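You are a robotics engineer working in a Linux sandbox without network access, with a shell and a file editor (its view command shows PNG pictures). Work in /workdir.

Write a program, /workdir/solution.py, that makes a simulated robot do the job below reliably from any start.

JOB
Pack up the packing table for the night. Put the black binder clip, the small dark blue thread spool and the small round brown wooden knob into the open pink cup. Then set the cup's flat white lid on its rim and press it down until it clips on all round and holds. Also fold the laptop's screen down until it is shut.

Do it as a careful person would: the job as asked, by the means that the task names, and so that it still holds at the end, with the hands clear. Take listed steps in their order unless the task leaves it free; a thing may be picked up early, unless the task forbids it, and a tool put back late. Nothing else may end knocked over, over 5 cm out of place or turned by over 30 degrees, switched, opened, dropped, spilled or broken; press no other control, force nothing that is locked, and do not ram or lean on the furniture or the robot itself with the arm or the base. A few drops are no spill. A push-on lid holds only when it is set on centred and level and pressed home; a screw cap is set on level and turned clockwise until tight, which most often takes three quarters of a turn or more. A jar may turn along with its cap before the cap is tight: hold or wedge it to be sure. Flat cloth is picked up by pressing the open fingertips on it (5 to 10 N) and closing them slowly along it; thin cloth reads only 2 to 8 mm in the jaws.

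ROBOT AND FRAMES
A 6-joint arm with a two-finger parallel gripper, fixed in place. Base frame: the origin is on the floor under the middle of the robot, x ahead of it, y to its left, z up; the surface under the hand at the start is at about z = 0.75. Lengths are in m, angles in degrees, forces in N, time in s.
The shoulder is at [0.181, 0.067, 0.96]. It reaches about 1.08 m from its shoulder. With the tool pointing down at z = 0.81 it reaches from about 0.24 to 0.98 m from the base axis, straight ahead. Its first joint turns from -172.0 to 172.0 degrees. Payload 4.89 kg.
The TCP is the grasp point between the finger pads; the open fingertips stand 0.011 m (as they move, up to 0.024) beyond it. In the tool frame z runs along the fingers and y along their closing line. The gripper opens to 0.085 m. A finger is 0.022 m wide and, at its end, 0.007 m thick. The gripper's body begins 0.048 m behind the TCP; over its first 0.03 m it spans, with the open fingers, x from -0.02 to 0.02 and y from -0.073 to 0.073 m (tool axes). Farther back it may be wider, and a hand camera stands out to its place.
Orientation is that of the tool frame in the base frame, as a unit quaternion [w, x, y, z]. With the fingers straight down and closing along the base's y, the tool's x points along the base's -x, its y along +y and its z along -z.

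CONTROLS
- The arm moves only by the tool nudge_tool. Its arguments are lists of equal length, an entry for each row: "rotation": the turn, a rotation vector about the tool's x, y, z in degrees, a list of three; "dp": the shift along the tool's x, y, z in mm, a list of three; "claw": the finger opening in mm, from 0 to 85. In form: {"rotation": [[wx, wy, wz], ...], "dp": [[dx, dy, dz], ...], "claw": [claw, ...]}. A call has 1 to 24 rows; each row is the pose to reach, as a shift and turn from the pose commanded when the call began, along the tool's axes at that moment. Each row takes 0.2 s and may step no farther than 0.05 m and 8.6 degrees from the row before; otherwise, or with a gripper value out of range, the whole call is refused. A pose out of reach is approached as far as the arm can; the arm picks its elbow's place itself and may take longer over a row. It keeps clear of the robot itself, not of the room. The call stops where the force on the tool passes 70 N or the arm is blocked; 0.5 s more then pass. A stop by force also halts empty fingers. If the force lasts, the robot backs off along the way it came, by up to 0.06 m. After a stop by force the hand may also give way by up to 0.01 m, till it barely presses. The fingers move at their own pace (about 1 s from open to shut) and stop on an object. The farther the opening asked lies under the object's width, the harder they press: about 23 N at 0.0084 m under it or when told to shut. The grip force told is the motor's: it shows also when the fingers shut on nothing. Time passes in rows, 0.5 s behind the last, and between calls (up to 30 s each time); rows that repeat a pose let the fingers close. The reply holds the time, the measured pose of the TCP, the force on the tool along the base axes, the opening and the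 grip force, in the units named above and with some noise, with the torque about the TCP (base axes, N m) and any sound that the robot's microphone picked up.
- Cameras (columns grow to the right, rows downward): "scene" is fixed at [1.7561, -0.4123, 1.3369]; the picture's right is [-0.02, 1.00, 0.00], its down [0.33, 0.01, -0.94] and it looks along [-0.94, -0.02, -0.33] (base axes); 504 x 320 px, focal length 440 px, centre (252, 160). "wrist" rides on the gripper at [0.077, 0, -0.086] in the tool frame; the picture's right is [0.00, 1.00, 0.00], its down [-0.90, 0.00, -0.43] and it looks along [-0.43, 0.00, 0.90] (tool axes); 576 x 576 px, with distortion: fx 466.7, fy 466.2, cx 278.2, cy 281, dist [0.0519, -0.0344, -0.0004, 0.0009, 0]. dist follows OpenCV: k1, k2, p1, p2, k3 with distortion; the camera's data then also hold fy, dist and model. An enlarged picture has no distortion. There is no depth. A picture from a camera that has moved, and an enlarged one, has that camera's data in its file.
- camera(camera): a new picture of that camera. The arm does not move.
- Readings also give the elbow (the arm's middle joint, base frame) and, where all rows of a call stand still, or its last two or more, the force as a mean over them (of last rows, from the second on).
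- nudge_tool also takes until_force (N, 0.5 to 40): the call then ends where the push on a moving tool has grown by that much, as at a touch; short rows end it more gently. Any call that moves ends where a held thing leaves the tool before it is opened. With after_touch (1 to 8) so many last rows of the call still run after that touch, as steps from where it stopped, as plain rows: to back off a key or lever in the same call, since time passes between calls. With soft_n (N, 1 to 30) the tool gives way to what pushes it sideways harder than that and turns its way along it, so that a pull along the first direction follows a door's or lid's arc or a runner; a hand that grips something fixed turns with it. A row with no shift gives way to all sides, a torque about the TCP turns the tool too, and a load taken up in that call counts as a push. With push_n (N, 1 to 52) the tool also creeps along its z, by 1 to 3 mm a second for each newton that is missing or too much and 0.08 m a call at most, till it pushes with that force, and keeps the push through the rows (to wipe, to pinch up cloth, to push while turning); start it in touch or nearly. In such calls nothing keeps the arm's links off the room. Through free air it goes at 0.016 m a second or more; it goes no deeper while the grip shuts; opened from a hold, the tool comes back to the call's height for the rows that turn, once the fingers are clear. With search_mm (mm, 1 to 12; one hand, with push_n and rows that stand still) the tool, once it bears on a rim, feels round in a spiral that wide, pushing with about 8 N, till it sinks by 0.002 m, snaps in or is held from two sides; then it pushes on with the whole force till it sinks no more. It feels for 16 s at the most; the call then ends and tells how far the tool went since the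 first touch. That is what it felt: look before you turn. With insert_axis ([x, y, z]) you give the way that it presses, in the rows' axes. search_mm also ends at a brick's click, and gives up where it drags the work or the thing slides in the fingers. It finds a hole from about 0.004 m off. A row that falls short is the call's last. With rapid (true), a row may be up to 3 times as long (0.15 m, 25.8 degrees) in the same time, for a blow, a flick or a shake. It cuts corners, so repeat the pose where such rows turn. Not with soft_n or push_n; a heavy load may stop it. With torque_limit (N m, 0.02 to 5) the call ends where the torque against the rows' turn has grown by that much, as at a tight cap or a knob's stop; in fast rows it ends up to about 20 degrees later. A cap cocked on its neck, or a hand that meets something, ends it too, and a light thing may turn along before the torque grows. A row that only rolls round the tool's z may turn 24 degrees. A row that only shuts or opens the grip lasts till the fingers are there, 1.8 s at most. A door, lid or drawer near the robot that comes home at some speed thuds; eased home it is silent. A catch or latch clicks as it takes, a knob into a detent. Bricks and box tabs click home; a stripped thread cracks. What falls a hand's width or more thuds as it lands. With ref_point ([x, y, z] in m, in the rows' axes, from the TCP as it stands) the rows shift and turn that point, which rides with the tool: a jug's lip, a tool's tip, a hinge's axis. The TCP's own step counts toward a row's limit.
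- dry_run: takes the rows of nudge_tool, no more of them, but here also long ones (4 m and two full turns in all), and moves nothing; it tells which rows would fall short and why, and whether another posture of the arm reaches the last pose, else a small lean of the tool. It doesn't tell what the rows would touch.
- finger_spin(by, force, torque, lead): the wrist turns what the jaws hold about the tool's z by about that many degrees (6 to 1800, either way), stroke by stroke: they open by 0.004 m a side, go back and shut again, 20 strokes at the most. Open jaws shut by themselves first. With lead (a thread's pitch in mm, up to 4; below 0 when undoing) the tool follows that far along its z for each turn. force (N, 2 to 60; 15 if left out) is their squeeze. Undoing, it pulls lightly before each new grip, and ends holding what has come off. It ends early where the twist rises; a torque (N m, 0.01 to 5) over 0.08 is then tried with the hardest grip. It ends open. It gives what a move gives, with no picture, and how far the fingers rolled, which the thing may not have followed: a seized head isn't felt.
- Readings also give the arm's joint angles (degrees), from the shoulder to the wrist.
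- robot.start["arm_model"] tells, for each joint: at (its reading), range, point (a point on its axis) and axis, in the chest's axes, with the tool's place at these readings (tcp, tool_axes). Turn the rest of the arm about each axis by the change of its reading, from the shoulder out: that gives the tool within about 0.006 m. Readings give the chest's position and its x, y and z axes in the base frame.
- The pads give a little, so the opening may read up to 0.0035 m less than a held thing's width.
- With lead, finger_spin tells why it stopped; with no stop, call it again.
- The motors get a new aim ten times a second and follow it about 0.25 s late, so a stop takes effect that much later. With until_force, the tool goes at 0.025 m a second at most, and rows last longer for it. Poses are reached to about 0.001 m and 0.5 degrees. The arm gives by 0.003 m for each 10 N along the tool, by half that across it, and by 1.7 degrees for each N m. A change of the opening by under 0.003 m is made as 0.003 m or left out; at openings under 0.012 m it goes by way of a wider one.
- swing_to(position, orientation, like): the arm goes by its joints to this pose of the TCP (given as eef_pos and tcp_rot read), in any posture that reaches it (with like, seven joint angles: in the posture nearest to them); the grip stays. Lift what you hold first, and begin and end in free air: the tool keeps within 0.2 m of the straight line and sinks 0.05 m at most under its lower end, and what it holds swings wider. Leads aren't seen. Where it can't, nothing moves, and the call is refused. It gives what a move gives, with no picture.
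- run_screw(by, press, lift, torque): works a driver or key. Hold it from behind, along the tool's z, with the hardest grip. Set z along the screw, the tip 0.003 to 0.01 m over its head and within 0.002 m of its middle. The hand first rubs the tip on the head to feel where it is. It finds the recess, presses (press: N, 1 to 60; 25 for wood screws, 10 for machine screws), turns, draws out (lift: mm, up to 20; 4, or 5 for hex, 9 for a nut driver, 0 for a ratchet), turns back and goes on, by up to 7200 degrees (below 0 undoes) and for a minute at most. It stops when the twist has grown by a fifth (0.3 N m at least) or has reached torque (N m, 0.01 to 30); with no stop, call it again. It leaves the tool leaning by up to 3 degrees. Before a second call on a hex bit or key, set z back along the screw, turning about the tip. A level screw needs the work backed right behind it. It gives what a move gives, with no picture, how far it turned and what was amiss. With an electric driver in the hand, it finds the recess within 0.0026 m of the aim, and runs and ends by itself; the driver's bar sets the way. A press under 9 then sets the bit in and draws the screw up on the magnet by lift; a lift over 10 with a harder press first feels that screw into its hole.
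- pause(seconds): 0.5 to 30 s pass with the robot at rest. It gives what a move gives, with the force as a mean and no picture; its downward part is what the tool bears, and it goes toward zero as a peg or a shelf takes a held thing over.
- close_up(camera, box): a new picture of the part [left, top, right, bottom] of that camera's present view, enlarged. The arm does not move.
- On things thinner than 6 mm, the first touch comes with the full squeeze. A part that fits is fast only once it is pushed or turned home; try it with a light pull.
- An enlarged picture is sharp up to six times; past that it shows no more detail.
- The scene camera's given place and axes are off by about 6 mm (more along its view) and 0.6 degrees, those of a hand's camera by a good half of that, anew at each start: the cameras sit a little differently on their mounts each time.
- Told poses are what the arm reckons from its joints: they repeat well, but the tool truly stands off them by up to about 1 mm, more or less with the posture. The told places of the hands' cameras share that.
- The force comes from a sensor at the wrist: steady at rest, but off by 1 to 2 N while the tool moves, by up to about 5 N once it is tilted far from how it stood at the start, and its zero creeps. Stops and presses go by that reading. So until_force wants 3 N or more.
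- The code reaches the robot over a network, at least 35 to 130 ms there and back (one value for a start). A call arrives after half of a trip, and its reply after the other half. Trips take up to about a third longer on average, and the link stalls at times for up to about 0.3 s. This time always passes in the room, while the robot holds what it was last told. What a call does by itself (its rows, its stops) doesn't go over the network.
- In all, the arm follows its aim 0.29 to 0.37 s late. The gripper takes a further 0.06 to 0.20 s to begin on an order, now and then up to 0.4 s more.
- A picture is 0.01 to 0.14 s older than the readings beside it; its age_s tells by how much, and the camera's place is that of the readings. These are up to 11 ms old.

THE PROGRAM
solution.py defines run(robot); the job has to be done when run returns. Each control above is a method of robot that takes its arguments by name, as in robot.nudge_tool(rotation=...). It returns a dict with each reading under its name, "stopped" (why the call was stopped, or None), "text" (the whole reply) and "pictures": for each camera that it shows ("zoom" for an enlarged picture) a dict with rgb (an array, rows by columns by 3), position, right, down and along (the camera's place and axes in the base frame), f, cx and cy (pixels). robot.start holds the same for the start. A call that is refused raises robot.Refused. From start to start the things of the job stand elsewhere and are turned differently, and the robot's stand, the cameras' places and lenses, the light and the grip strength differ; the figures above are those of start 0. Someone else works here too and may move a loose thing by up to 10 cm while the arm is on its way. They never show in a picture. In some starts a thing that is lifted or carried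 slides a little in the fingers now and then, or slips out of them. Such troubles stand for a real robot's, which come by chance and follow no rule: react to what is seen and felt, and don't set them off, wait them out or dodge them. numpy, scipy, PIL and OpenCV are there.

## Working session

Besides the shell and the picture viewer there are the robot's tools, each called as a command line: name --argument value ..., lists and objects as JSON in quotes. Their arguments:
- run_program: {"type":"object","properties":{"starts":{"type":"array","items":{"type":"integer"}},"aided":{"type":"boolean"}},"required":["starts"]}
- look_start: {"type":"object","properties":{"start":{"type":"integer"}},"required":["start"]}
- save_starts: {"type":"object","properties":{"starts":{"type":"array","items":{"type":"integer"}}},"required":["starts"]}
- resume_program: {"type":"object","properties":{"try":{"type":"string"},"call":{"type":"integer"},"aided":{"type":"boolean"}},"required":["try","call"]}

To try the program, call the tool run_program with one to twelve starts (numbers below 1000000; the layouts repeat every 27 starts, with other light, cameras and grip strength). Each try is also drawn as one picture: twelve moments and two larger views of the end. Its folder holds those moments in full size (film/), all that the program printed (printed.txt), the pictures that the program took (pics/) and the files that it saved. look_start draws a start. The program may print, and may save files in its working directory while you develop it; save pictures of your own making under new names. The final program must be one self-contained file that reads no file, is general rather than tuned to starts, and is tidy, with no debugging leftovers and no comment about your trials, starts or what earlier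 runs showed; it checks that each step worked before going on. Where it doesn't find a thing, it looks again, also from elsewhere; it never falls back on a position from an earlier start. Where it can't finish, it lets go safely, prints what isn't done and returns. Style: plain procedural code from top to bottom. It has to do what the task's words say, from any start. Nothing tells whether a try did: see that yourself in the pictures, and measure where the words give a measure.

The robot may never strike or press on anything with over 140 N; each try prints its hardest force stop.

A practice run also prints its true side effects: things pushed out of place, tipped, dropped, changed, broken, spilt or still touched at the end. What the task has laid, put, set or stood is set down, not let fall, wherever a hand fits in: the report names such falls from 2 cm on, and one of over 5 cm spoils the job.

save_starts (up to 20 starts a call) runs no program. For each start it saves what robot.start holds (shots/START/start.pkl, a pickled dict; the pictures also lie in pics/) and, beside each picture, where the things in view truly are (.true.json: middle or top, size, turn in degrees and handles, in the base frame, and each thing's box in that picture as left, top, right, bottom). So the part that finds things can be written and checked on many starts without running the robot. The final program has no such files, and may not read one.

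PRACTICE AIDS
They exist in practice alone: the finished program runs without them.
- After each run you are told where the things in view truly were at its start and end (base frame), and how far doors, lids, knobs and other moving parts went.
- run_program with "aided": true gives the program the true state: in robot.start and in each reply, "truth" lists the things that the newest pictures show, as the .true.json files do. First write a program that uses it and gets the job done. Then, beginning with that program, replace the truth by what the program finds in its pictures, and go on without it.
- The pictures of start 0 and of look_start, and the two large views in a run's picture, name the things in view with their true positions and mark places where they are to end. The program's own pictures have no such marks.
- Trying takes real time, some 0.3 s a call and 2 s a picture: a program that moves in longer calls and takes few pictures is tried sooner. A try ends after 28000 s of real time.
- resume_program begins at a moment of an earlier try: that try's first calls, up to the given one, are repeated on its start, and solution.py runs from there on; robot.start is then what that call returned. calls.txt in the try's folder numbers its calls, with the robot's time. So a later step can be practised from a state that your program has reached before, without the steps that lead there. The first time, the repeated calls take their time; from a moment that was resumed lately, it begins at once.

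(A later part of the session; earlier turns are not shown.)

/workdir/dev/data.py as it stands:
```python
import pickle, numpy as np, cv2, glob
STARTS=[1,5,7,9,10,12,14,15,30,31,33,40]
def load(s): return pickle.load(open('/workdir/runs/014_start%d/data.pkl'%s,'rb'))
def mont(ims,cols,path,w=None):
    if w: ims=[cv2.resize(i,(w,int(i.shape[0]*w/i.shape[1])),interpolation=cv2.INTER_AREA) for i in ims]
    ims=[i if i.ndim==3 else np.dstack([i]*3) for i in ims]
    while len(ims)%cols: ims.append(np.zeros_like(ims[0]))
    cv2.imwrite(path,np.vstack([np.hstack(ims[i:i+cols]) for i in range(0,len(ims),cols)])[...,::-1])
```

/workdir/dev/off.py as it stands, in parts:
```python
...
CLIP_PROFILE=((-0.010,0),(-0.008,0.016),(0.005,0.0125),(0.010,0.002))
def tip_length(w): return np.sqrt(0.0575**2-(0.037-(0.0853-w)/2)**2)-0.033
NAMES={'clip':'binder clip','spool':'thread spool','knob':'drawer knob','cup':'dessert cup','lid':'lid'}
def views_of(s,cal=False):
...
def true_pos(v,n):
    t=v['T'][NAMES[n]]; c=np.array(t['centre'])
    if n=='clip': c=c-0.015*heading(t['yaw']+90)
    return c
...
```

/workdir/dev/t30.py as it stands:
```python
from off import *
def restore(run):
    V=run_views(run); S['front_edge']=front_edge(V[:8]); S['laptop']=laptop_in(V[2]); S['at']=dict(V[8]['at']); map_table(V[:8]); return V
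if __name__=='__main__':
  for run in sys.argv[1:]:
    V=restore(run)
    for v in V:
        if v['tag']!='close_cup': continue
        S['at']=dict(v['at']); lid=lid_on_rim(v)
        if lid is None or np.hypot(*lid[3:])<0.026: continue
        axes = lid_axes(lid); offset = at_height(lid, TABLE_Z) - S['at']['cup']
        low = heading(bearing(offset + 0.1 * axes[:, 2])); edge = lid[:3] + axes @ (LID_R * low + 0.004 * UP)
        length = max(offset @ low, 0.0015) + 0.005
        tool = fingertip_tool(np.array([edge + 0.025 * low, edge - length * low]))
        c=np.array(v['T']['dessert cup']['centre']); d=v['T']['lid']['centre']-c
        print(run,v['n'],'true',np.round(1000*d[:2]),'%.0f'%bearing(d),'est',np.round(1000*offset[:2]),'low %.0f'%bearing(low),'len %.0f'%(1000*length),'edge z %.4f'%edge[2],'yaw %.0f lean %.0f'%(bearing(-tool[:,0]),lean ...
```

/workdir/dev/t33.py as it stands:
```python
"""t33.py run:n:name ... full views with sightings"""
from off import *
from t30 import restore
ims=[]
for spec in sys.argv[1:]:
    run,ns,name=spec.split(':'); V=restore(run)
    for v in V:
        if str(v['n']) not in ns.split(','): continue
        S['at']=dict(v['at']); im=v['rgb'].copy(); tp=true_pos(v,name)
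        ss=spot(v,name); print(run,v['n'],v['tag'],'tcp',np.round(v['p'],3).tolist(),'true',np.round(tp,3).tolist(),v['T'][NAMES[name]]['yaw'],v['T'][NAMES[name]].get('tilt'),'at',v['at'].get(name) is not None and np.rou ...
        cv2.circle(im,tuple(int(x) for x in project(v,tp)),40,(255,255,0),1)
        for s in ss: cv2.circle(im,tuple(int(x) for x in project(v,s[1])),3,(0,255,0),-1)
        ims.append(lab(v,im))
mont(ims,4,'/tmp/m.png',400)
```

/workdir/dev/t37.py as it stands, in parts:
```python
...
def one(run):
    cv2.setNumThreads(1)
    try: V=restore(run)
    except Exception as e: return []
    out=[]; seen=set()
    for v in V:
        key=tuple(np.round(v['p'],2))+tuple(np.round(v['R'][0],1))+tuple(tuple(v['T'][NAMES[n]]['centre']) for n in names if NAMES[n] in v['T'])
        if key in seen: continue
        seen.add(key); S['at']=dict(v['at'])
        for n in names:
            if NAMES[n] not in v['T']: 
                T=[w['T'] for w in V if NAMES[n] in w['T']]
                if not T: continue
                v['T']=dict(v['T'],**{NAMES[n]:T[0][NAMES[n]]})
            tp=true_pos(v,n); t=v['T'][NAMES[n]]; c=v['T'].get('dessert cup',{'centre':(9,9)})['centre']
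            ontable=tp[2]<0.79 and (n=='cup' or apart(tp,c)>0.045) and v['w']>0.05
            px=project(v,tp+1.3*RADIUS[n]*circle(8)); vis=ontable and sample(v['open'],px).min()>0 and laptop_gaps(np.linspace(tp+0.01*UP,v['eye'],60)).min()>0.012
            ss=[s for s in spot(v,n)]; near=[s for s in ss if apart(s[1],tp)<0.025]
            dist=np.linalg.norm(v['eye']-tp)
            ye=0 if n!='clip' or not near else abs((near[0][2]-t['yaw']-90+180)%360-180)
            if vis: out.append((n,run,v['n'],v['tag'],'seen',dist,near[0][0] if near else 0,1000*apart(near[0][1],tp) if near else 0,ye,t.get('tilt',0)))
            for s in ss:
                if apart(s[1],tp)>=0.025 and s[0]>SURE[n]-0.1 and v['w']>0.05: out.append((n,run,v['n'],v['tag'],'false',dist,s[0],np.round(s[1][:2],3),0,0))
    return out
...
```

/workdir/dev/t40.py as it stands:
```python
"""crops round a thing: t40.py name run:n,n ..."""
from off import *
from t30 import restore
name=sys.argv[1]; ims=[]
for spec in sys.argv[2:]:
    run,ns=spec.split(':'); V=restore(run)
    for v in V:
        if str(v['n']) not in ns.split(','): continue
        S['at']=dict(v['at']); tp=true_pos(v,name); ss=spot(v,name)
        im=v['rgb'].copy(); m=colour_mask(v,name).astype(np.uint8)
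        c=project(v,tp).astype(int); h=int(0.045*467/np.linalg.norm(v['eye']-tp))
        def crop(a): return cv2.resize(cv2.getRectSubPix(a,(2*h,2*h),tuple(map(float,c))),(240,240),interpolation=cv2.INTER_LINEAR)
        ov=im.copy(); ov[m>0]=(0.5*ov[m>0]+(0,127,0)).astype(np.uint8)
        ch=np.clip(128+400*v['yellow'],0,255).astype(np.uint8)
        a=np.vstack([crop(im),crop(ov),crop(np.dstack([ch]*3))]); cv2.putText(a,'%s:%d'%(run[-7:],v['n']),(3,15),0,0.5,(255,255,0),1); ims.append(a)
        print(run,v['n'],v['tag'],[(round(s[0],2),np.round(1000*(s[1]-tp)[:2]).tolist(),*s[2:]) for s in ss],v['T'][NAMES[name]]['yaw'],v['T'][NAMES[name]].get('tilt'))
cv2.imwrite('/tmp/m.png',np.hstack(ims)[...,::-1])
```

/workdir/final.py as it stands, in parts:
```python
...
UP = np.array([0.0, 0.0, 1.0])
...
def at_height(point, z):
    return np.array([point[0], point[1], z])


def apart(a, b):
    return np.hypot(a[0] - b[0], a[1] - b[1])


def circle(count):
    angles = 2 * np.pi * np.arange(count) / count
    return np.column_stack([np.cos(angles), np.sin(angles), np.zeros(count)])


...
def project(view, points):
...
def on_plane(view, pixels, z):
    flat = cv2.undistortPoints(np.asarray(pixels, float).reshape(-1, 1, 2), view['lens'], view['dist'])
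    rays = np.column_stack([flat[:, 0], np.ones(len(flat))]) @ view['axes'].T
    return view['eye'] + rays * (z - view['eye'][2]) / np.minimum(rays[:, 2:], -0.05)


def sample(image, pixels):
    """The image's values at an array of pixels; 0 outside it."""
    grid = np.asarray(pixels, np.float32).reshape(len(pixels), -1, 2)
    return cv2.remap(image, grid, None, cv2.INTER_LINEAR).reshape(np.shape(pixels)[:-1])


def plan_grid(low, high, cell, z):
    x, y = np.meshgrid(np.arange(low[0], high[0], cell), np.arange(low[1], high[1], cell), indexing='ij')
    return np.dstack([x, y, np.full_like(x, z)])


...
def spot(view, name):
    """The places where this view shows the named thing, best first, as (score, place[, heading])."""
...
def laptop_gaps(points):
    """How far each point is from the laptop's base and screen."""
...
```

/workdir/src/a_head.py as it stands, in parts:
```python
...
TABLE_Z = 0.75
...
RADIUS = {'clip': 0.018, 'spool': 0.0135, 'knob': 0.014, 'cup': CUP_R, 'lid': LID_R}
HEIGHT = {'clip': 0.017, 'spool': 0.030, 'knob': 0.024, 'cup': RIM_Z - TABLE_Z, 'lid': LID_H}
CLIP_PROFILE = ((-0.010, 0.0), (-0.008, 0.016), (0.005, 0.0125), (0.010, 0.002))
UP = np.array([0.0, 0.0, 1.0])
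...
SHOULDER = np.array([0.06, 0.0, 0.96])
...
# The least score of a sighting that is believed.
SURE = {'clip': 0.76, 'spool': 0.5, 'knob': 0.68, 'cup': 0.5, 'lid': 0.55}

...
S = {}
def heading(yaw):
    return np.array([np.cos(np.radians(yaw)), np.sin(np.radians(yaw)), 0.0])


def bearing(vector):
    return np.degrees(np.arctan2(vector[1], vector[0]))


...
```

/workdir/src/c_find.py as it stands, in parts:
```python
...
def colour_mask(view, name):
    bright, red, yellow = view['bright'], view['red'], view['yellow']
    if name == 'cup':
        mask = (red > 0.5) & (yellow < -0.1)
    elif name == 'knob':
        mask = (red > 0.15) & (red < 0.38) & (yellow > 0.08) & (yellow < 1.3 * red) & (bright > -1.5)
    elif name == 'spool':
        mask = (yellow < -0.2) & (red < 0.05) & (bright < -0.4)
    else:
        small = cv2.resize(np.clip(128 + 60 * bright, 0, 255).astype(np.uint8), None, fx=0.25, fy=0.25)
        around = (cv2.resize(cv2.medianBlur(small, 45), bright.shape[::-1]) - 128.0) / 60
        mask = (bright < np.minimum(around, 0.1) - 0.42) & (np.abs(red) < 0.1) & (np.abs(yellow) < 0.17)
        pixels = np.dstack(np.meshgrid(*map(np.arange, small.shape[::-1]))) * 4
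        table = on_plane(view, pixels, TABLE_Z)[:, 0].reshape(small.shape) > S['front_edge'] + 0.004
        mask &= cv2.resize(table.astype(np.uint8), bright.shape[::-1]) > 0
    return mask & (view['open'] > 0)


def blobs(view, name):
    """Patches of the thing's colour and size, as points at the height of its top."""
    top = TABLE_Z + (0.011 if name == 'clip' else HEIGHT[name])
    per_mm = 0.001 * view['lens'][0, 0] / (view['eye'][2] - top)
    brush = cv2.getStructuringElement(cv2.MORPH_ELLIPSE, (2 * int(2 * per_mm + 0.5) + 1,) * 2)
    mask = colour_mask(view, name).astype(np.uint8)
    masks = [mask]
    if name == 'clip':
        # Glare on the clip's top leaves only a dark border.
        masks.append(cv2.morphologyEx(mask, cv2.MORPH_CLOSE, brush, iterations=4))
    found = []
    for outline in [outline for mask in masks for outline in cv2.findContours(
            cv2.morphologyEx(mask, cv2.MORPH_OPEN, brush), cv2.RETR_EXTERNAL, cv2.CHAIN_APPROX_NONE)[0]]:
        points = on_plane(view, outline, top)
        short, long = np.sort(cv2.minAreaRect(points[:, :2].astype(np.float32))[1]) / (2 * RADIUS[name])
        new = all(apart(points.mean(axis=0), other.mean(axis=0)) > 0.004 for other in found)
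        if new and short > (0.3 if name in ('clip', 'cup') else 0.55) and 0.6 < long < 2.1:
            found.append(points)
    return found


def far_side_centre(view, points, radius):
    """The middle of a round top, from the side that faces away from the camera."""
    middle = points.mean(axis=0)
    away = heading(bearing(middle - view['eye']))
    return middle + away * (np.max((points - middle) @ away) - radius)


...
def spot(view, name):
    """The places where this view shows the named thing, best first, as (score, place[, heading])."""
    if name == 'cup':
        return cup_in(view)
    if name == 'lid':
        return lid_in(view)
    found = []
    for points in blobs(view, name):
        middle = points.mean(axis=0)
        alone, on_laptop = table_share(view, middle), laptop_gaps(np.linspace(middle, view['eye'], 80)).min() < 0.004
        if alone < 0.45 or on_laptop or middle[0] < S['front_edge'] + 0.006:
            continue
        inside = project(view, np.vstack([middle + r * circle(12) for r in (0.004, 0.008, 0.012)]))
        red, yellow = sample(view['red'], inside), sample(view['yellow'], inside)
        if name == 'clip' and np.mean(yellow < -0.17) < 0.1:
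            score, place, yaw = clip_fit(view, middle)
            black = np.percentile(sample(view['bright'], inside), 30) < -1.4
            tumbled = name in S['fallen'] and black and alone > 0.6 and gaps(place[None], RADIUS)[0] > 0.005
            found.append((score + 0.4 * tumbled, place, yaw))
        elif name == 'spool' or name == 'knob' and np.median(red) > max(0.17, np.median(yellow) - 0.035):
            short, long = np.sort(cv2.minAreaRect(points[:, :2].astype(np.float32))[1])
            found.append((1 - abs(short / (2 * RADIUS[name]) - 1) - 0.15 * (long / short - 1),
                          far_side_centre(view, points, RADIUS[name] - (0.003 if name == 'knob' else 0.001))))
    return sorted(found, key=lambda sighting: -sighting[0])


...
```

View /tmp/m.png

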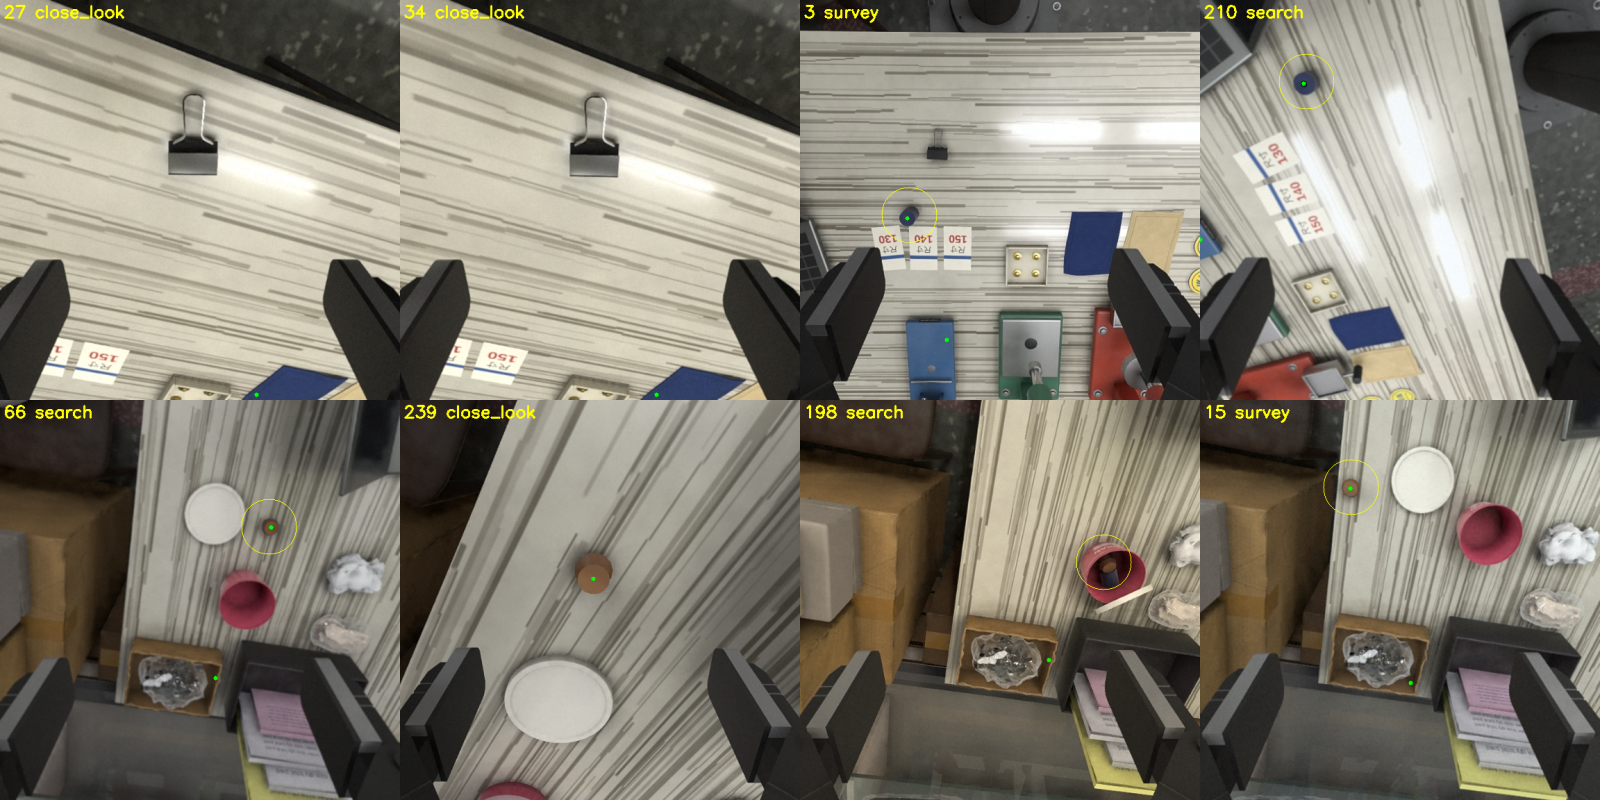

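```bash
cd /workdir && git status >/dev/null 2>&1 || (git init -q . && printf 'runs\nshots\npics\n*.pkl\n*.png\n__pycache__\n' > .gitignore); git add -A src dev/*.py dev/*.sh >/dev/null 2>&1; git -c user.name=x -c user.email=x@x commit -qm wip; python - <<'EOF'
import re
p='/workdir/src/c_find.py'; s=open(p).read()
s=s.replace("mask = (yellow < -0.2) & (red < 0.05) & (bright < -0.4)","mask = (yellow < -0.11) & (red < 0.05) & (bright < -0.3)")
s=s.replace('''def blobs(view, name):
    """Patches of the thing's colour and size, as points at the height of its top."""
    top = TABLE_Z + (0.011 if name == 'clip' else HEIGHT[name])
    per_mm = 0.001 * view['lens'][0, 0] / (view['eye'][2] - top)
''','''def patch_size(view, points, name):
    """A patch's short and long side, seen square on, in diameters of the thing."""
    across = np.linalg.svd([points.mean(axis=0) - view['eye']])[2][1:]
    return np.sort(cv2.minAreaRect(np.float32(points @ across.T))[1]) / (2 * RADIUS[name])


def blobs(view, name):
    """The outlines of patches of the thing's colour and size, as points at the height of its middle."""
    z = TABLE_Z + MIDDLE[name]
    per_mm = 0.001 * view['lens'][0, 0] / (view['eye'][2] - z)
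''')
s=s.replace('''        points = on_plane(view, outline, top)
        short, long = np.sort(cv2.minAreaRect(points[:, :2].astype(np.float32))[1]) / (2 * RADIUS[name])
''','''        points = on_plane(view, outline, z)
        short, long = patch_size(view, points, name)
''')
s=s.replace('''def far_side_centre(view, points, radius):
    """The middle of a round top, from the side that faces away from the camera."""
    middle = points.mean(axis=0)
    away = heading(bearing(middle - view['eye']))
    return middle + away * (np.max((points - middle) @ away) - radius)
''','''def patch_fit(view, points, name):
    """Score and middle of a coloured patch: it has the thing's width and nothing coloured borders on it."""
    pixels = project(view, points)
    middle = cv2.minAreaRect(np.float32(pixels))[0]
    around = middle + 1.3 * (pixels - middle)
    free = np.mean((sample(view['open'], around) > 0) & (np.abs(sample(view['red'], around)) < 0.1)
                   & (np.abs(sample(view['yellow'], around)) < 0.15))
    short, long = patch_size(view, points, name)
    score = 1 - abs(short - 1) - max(long - 1.55, 0) - max(0.9 - free, 0)
    return score, on_plane(view, middle, points[0, 2])[0]
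''')
s=s.replace('''        elif name == 'spool' or name == 'knob' and np.median(red) > max(0.17, np.median(yellow) - 0.035):
            short, long = np.sort(cv2.minAreaRect(points[:, :2].astype(np.float32))[1])
            found.append((1 - abs(short / (2 * RADIUS[name]) - 1) - 0.15 * (long / short - 1),
                          far_side_centre(view, points, RADIUS[name] - (0.003 if name == 'knob' else 0.001))))
''','''        elif (name == 'spool' and np.median(yellow) < -0.16
              or name == 'knob' and np.median(red) > max(0.17, np.median(yellow) - 0.035)):
            found.append(patch_fit(view, points, name))
''')
s=s.replace("middle[0] < S['front_edge'] + 0.006","middle[0] < S['front_edge'] - 0.008")
open(p,'w').write(s)
p='/workdir/src/a_head.py'; s=open(p).read()
s=s.replace("CLIP_PROFILE =","MIDDLE = {'clip': 0.011, 'spool': 0.0145, 'knob': 0.014, 'cup': HEIGHT['cup']}\nCLIP_PROFILE =")
open(p,'w').write(s)
EOF
cd dev; time python t37.py spool,knob,clip,cup 014 020 024 031
```

```text
spool close 40 hit 40 score p5 0.87 err med 2.5 p95 4.9 max 5.4
   bad: 020_start12:70(0.95,5mm,0,t0) 024_start12:62(0.95,5mm,0,t0) 024_start29:46(0.92,5mm,0,t0) 024_start36:46(0.96,5mm,0,t0) 031_start27:46(0.97,5mm,0,t0) 031_start37:57(0.91,5mm,0,t0) 031_start37:65(0.90,5mm,0,t0)
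spool far 98 hit 98 score p5 0.90 err med 2.3 p95 4.7 max 5.6
   false: 020_start4:350(0.99,[ 1.01 -1.12]) 024_start4:91(0.98,[ 1.01 -1.12]) 024_start4:72(0.96,[ 1.01 -1.12]) 020_start4:55(0.92,[ 1.01 -1.12]) 024_start4:54(0.89,[ 1.01 -1.12]) 020_start4:85(0.87,[ 1.01 -1.12])
knob close 61 hit 61 score p5 0.89 err med 0.9 p95 1.9 max 2.1
   bad:
knob far 162 hit 158 score p5 0.82 err med 0.9 p95 2.5 max 4.6
   false: 020_start12:239(0.93,[ 0.33 -0.6 ])
clip close 37 hit 37 score p5 0.88 err med 1.8 p95 7.3 max 15.3
   bad: 020_start29:27(0.93,9mm,178,t0) 020_start35:89(0.99,2mm,178,t0) 020_start4:39(0.87,15mm,178,t97) 031_start38:27(0.88,7mm,167,t0)
clip far 53 hit 44 score p5 0.82 err med 1.8 p95 7.0 max 9.2
   false: 031_start30:102(0.75,[ 0.54 -0.91]) 024_start4:21(0.72,[ 0.54 -0.96]) 031_start34:18(0.72,[ 0.54 -0.86]) 031_start30:84(0.71,[ 0.54 -0.91]) 031_start30:121(0.71,[ 0.54 -0.91]) 020_start4:347(0.71,[ 0.54 -0.96]) 020_start4:236(0.71,[ 0.54 -0.96]) 020_start4:193(0.71,[ 0.54 -0.96])
cup close 93 hit 68 score p5 0.91 err med 0.7 p95 1.9 max 3.9
   bad: 020_start1:147(0.00,0mm,0,t0) 020_start1:159(0.00,0mm,0,t0) 020_start29:197(0.00,0mm,0,t0) 020_start32:108(0.00,0mm,0,t0) 020_start32:117(0.00,0mm,0,t0) 024_start12:149(0.00,0mm,0,t0) 024_start12:158(0.00,0mm,0,t0) 024_start12:167(0.00,0mm,0,t0) 024_start29:110(0.00,0mm,0,t0) 024_start29:121(0.00,0mm,0,t0) 024_start33:114(0.00,0mm,0,t0) 024_start33:141(0.00,0mm,0,t0) 024_start35:170(0.00,0mm,0,t0) 024_start36:110(0.00,0mm,0,t0) 024_start36:123(0.00,0mm,0,t0) 024_start4:108(0.00,0mm,0,t0) 024_start4:119(0.00,0mm,0,t0) 031_start27:109(0.00,0mm,0,t0) 031_start27:121(0.00,0mm,0,t0) 031_start28:108(0.00,0mm,0,t0) 031_start28:120(0.00,0mm,0,t0) 031_start31:147(0.00,0mm,0,t0) 031_start31:162(0.00,0mm,0,t0) 031_start38:162(0.00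,0mm,0,t0)
cup far 172 hit 172 score p5 0.91 err med 1.7 p95 2.8 max 4.4
   false:bash: git: command not found
bash: git: command not found

real	1m47.268s
user	3m9.616s
sys	0m4.502s
```

```bash
cd /workdir/dev && cat > t41.py <<'EOF'
import os
from off import *
from t30 import restore
from multiprocessing import Pool
name=sys.argv[1]
def one(run):
    cv2.setNumThreads(1)
    V=restore(run); out=[]
    for v in V:
        if NAMES[name] not in v['T'] or v['w']<0.08: continue
        S['at']=dict(v['at']); tp=true_pos(v,name)
        if tp[2]>0.77 or 'dessert cup' in v['T'] and apart(tp,v['T']['dessert cup']['centre'])<0.045: continue
        for s in spot(v,name):
            if apart(s[1],tp)<0.02:
                a=heading(bearing(tp-v['eye'])); out.append((apart(tp,v['eye'])/(v['eye'][2]-tp[2]),1000*(s[1]-tp)@a,1000*(s[1]-tp)@np.cross(UP,a),np.linalg.norm(v['eye']-tp),tp[2],v['T'][NAMES[name]].get('tilt',0)))
    return out
runs=[os.path.basename(r) for a in sys.argv[2:] for r in sorted(glob.glob('/workdir/runs/'+a+'*'))]
with Pool(2) as p: R=np.array(sum(p.map(one,runs,1),[]))
for lo,hi in ((0,.2),(.2,.4),(.4,.6),(.6,.9),(.9,3)):
    for d0,d1 in ((0,.3),(.3,1)):
        r=R[(R[:,0]>lo)&(R[:,0]<=hi)&(R[:,3]>d0)&(R[:,3]<=d1)]
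        if len(r): print(lo,hi,d0,len(r),r.mean(0),r.std(0)[1:3])
EOF
python t41.py spool 024 031; python t33.py 020_start4:350:spool | cut -c1-200
```

```text
0.2 0.4 0 9 [ 0.34  3.63 -0.05  0.23  0.76  0.  ] [1.18 0.98]
0.2 0.4 0.3 25 [ 0.34  2.1  -0.07  0.53  0.76  3.6 ] [1.26 1.22]
0.4 0.6 0 1 [0.56 0.8  1.25 0.23 0.77 0.  ] [0. 0.]
0.4 0.6 0.3 35 [0.51 2.   0.35 0.55 0.77 0.  ] [1.71 1.15]
0.6 0.9 0 3 [ 0.77  1.53 -0.72  0.23  0.76 30.  ] [1.04 0.46]
0.6 0.9 0.3 4 [0.78 1.37 0.17 0.53 0.77 0.  ] [0.79 0.63]
0.9 3 0 14 [1.6  2.59 0.02 0.24 0.77 0.  ] [1.37 0.46]
0.9 3 0.3 7 [1.35 2.63 0.84 0.39 0.76 0.  ] [1.7  0.67]
020_start4 350 close_look tcp [0.55, -0.83, 0.95] true [0.574, -0.85, 0.769] -65.0 0 at False [(np.float64(0.99), [439.0, -272.0])] blobs [[688.0, -790.0], [438.0, -271.0], [9.0, -5.0]]
```

View /tmp/m.png

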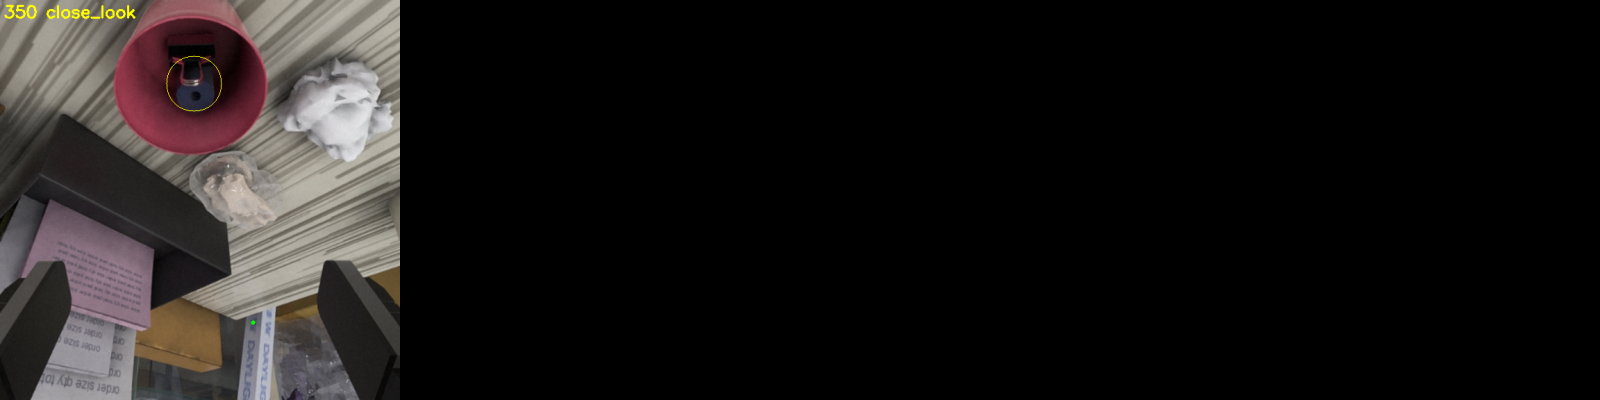

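```bash
cd /workdir/dev && python t40.py spool 020_start12:70 024_start29:46 024_start36:46 031_start27:46 031_start37:57,65 031_start28:46
```

```text
020_start12 70 close_look [(np.float64(0.95), [4.0, -1.0])] -115.0 0
024_start29 46 close_look [(np.float64(0.92), [3.0, -4.0])] -24.0 0
024_start36 46 close_look [(np.float64(0.96), [5.0, -1.0])] -94.0 0
031_start27 46 close_look [(np.float64(0.97), [5.0, -2.0])] 65.0 0
031_start37 57 close_look [(np.float64(0.91), [4.0, -3.0])] -25.0 0
031_start37 65 close_look [(np.float64(0.9), [4.0, -2.0])] -122.0 0
031_start28 46 close_look [(np.float64(0.92), [1.0, 0.0])] -106.0 0
```

View /tmp/m.png

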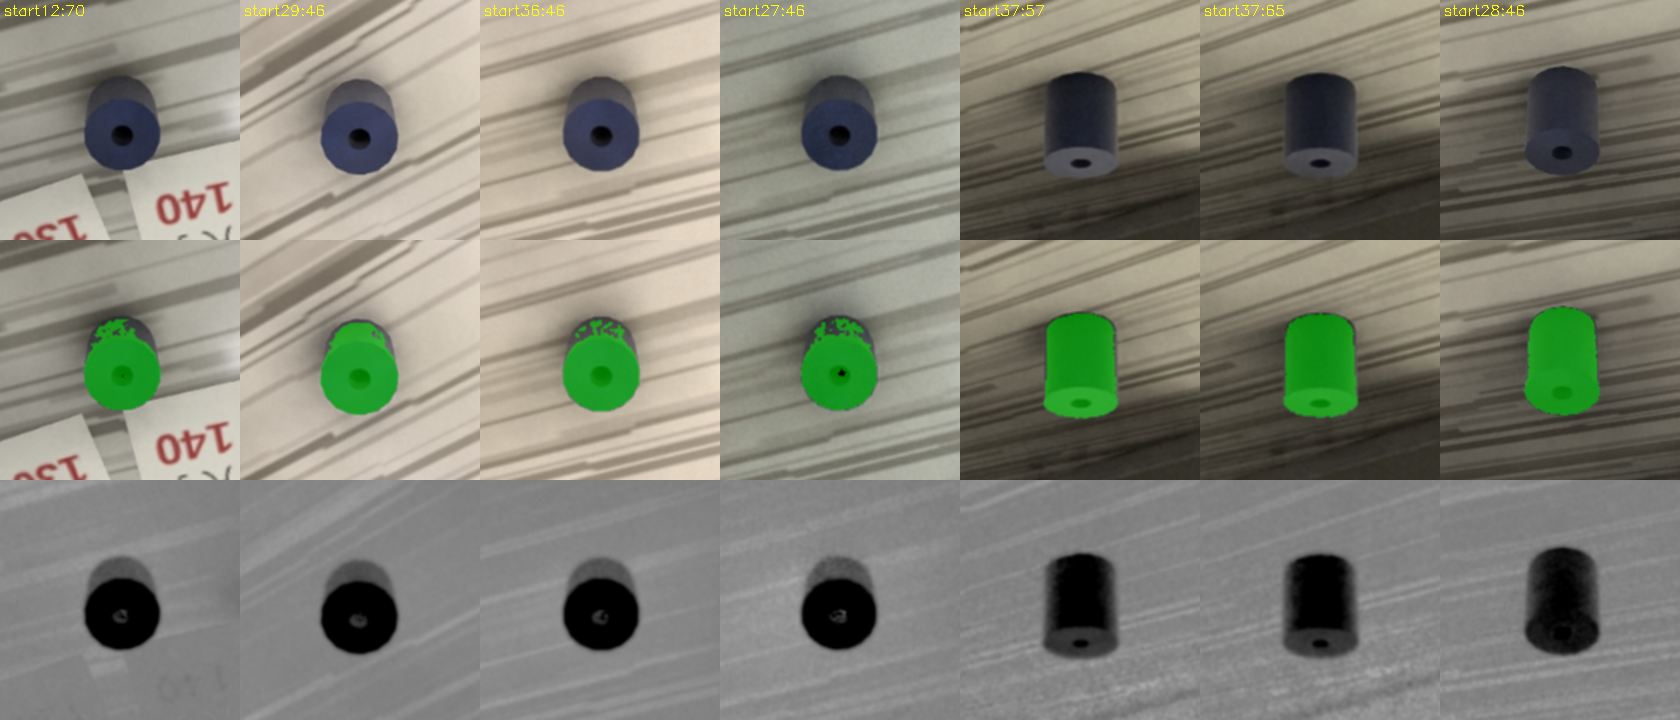

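```bash
cd /workdir && cp -r src /tmp/src_bak1 && python - <<'EOF'
p='/workdir/src/c_find.py'; s=open(p).read()
s=s.replace("mask = (yellow < -0.11) & (red < 0.05) & (bright < -0.3)","mask = (yellow < -0.085) & (red < 0.05) & (bright < -0.4)")
s=s.replace("if alone < 0.45 or on_laptop or middle[0] < S['front_edge'] - 0.008:","if alone < 0.45 or on_laptop or middle[0] < S['front_edge'] - 0.008 or apart(middle, SHOULDER) > 1.15:")
open(p,'w').write(s)
p='/workdir/src/a_head.py'; s=open(p).read()
s=s.replace("'spool': 0.0145, 'knob': 0.014, 'cup'","'spool': 0.016, 'knob': 0.014, 'cup'")
open(p,'w').write(s)
EOF
cd dev; python t41.py spool 024 031;  python t37.py spool,knob 014 016 018 019 020 021 023 024 031
```

```text
0.2 0.4 0 9 [ 0.34  1.18 -0.04  0.23  0.76  0.  ] [0.63 0.53]
0.2 0.4 0.3 25 [ 0.34  0.98 -0.18  0.53  0.76  3.6 ] [1.19 1.4 ]
0.4 0.6 0 1 [0.56 0.25 1.   0.23 0.77 0.  ] [0. 0.]
0.4 0.6 0.3 35 [0.51 1.03 0.11 0.55 0.77 0.  ] [1.88 1.14]
0.6 0.9 0 3 [ 0.77  0.18 -0.64  0.23  0.76 30.  ] [1.03 0.4 ]
0.6 0.9 0.3 4 [0.78 0.24 0.01 0.53 0.77 0.  ] [0.78 0.82]
0.9 3 0 14 [1.6  0.14 0.04 0.24 0.77 0.  ] [1.07 0.51]
0.9 3 0.3 7 [1.35 0.23 0.92 0.39 0.76 0.  ] [2.1  0.66]
spool close 45 hit 45 score p5 0.86 err med 1.3 p95 2.9 max 3.3
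   bad:
spool far 113 hit 113 score p5 0.91 err med 1.6 p95 3.6 max 4.5
   false: 031_start37:71(0.53,[ 0.92 -0.06])
knob close 65 hit 65 score p5 0.89 err med 0.8 p95 1.9 max 2.1
   bad:
knob far 174 hit 170 score p5 0.82 err med 0.9 p95 2.4 max 4.6
   false: 020_start12:239(0.93,[ 0.33 -0.6 ])
```

```bash
cd /workdir && sed -i "s/'spool': 0.5, 'knob': 0.68/'spool': 0.65, 'knob': 0.68/" src/a_head.py && cd dev && sed -i "s/\['yaw'\]-90+180/['yaw']-90+180/" t37.py && python t37.py clip 014 016 018 019 020 021 023 024 031 && python - <<'EOF'
import pickle
R=pickle.load(open('/tmp/R.pkl','rb'))
for x in R:
    if x[4]=='seen' and (x[6]<0.85 or x[7]>4 or 8<x[8]<172): print(x[1],x[2],x[3],'d %.2f score %.2f err %.1f yaw %.0f tilt %d'%x[5:])
import collections
print(collections.Counter(round(x[8]/90) for x in R if x[4]=='seen' and x[6]>0.76))
EOF
```

```text
clip close 45 hit 45 score p5 0.89 err med 1.7 p95 6.3 max 15.3
   bad: 020_start29:27(0.93,9mm,178,t0) 020_start35:89(0.99,2mm,178,t0) 020_start4:39(0.87,15mm,178,t97) 031_start38:27(0.88,7mm,167,t0)
clip far 69 hit 58 score p5 0.81 err med 1.7 p95 5.1 max 9.2
   false: 024_start4:21(0.72,[ 0.54 -0.96]) 031_start34:18(0.72,[ 0.54 -0.86]) 031_start30:84(0.71,[ 0.54 -0.91]) 020_start4:347(0.71,[ 0.54 -0.96]) 020_start4:193(0.71,[ 0.54 -0.96]) 020_start35:120(0.71,[ 0.54 -0.91]) 020_start4:347(0.70,[ 0.54 -0.96]) 016_start4:21(0.69,[ 0.54 -0.96])
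016_start0 9 survey d 0.62 score 0.84 err 1.3 yaw 0 tilt 0
016_start1 6 survey d 0.64 score 0.66 err 0.1 yaw 0 tilt 0
019_start1 6 survey d 0.64 score 0.67 err 1.9 yaw 0 tilt 0
019_start13 6 survey d 0.66 score 0.78 err 4.3 yaw 1 tilt 0
020_start1 6 survey d 0.64 score 0.70 err 1.7 yaw 0 tilt 0
020_start12 51 close_look d 0.23 score 0.98 err 4.3 yaw 1 tilt 0
020_start29 3 survey d 0.56 score 0.79 err 7.4 yaw 178 tilt 0
020_start29 27 close_look d 0.23 score 0.93 err 8.9 yaw 178 tilt 0
020_start4 36 search d 0.37 score 0.76 err 13.4 yaw 178 tilt 97
020_start4 39 close_look d 0.21 score 0.87 err 15.3 yaw 178 tilt 97
024_start12 36 search d 0.40 score 0.77 err 8.8 yaw 1 tilt 0
024_start29 3 survey d 0.56 score 0.84 err 9.2 yaw 2 tilt 0
024_start33 3 survey d 0.54 score 0.57 err 3.7 yaw 3 tilt 0
024_start35 36 search d 0.41 score 0.71 err 0.8 yaw 177 tilt 0
024_start35 39 search d 0.40 score 0.82 err 2.5 yaw 3 tilt 0
024_start35 45 search d 0.44 score 0.72 err 1.0 yaw 177 tilt 0
024_start35 48 search d 0.51 score 0.73 err 0.8 yaw 177 tilt 0
024_start35 51 search d 0.50 score 0.60 err 9.1 yaw 179 tilt 0
024_start36 3 survey d 0.54 score 0.83 err 2.3 yaw 2 tilt 0
031_start28 6 survey d 0.63 score 0.64 err 1.8 yaw 0 tilt 0
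031_start30 41 close_look d 0.22 score 1.14 err 4.1 yaw 3 tilt 0
031_start37 3 survey d 0.56 score 1.03 err 4.7 yaw 0 tilt 0
031_start37 6 survey d 0.61 score 0.68 err 1.3 yaw 4 tilt 0
031_start38 27 close_look d 0.23 score 0.88 err 6.9 yaw 167 tilt 0
Counter({0: 93, 2: 10})
```

```bash
cd /workdir/dev && cat > t42.py <<'EOF'
from off import *
from t30 import restore
ims=[]
body = np.array([(x, y, z) for y in (-0.016, 0.016) for x, z in CLIP_PROFILE])
for spec in sys.argv[1:]:
    run,ns=spec.split(':'); V=restore(run)
    for v in V:
        if str(v['n']) not in ns.split(','): continue
        S['at']=dict(v['at']); tp=true_pos(v,'clip'); ss=spot(v,'clip'); t=v['T']['binder clip']
        c=project(v,tp+0.012*heading(t['yaw']+90)); h=0.04*467/np.linalg.norm(v['eye']-tp); k=150/h
        M=np.array([[k,0,150-k*c[0]],[0,k,150-k*c[1]]])
        im=cv2.warpAffine(np.clip(255*(v['rgb']/255.)**0.7,0,255).astype(np.uint8),M,(300,300)); ov=im.copy()
        for pl,yaw,col in [(at_height(tp,TABLE_Z),t['yaw']+90,(0,255,0))]+[(s[1],s[2],(255,0,0)) for s in ss[:1]]:
            P=project(v,pl+Rotation.from_euler('z',yaw,degrees=True).apply(body))@M[:,:2].T+M[:,2]
            for a,b in [(i,i+4) for i in range(4)]+[(i+o,(i+1)%4+o) for i in range(4) for o in (0,4)]: cv2.line(ov,tuple(P[a].astype(int)),tuple(P[b].astype(int)),col,1)
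        cv2.putText(im,'%s:%d %.2f'%(run[-7:],v['n'],ss[0][0] if ss else 0),(3,15),0,0.5,(255,255,0),1); ims.append(np.vstack([im,ov]))
while len(ims)%6: ims.append(0*ims[0])
cv2.imwrite('/tmp/m.png',np.vstack([np.hstack(ims[i:i+6]) for i in range(0,len(ims),6)])[...,::-1])
EOF
python t42.py 031_start38:27 020_start29:27,3 024_start29:27 020_start35:89 020_start12:51 031_start30:41 024_start33:3,31 024_start12:36 031_start28:6 020_start4:39
```

```text
(no output)
```

View /tmp/m.png

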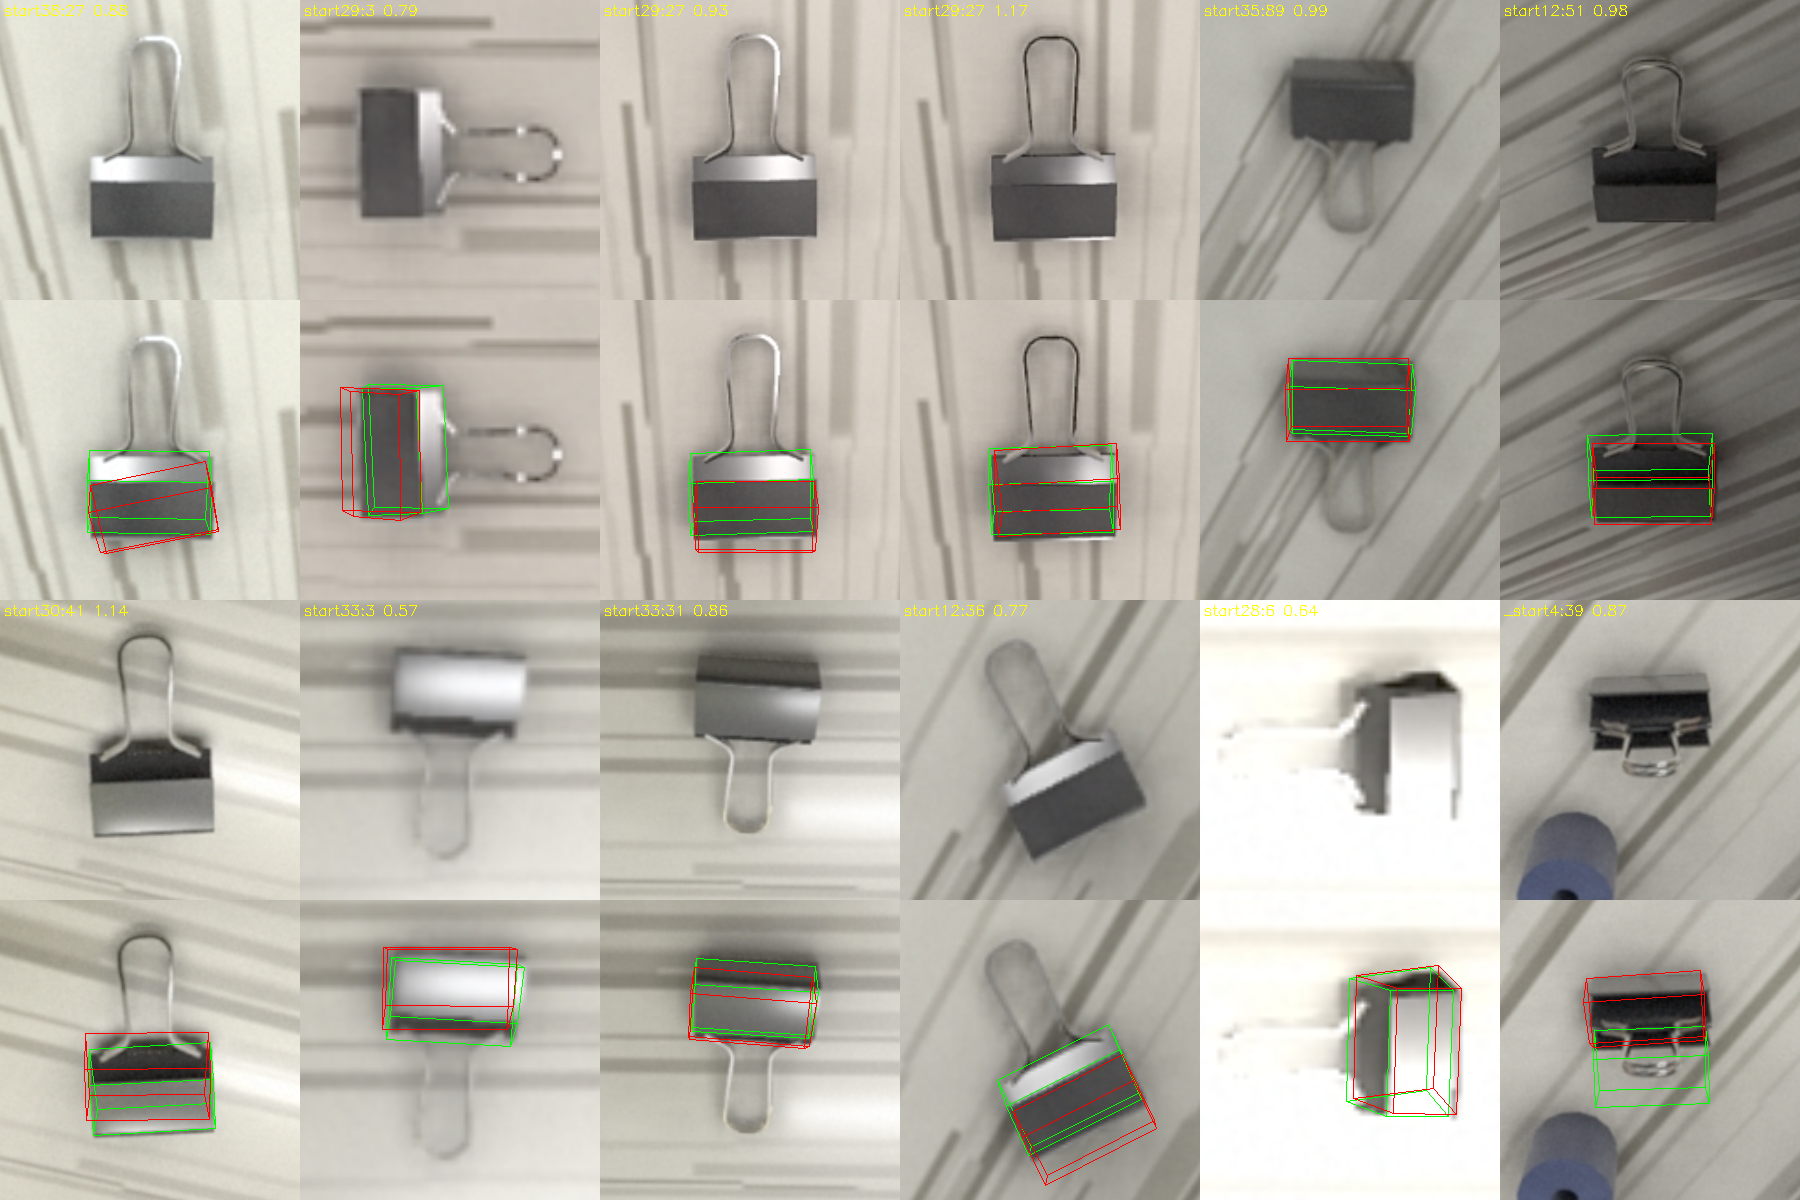

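```bash
cd /workdir/dev && cat > t43.py <<'EOF'
"""collect clip views into a small pickle"""
import os
from off import *
from t30 import restore
from multiprocessing import Pool
def one(run):
    cv2.setNumThreads(1)
    try: V=restore(run)
    except Exception: return []
    out=[]; seen=set()
    st={k:S[k] for k in ('front_edge','laptop','room')}
    for v in V:
        if 'binder clip' not in v['T'] or v['w']<0.08: continue
        tp=true_pos(v,'clip'); key=tuple(np.round(v['p'],2))+tuple(np.round(v['R'][0],1))+tuple(np.round(tp,2))
        c=v['T'].get('dessert cup',{'centre':(9,9)})['centre']
        if key in seen or tp[2]>0.79 or apart(tp,c)<0.05 or sample(v['open'],project(v,tp+0.02*circle(8))).min()==0: continue
        if laptop_gaps(np.linspace(tp+0.01*UP,v['eye'],60)).min()<0.012: continue
        seen.add(key); out.append((run,st,v))
    return out
runs=[os.path.basename(r) for r in sorted(glob.glob('/workdir/runs/0[123]*')) if os.path.basename(r)[:3]>='014' and glob.glob(r+'/**/data.pkl',recursive=True)]
with Pool(2) as p: R=sum(p.map(one,runs,1),[])
pickle.dump(R,open('/tmp/clipviews.pkl','wb')); print(len(R))
ims=[]
for run,st,v in R:
    t=v['T']['binder clip']; tp=true_pos(v,'clip')
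    if np.linalg.norm(v['eye']-tp)>0.27 or t.get('tilt',0)>10: continue
    g=plan_grid((-0.02,-0.022),(0.05,0.022),0.00025,0.002)
    P=at_height(tp,TABLE_Z)+g@Rotation.from_euler('z',t['yaw']+90,degrees=True).as_matrix().T
    a=np.clip(200+80*sample(v['bright'],project(v,P)),0,255).astype(np.uint8); a=np.dstack([a]*3)
    for x in range(-10,50,10): cv2.line(a,(0,int((x+20)*4)),(8,int((x+20)*4)),(0,0,255),1)
    cv2.line(a,(88,0),(88,8),(0,0,255),1)
    ims.append(a)
ims=ims[::max(1,len(ims)//30)][:30]
while len(ims)%10: ims.append(0*ims[0])
cv2.imwrite('/tmp/m.png',np.vstack([np.hstack(ims[i:i+10]) for i in range(0,len(ims),10)]))
EOF
python t43.py
```

```text
146
```

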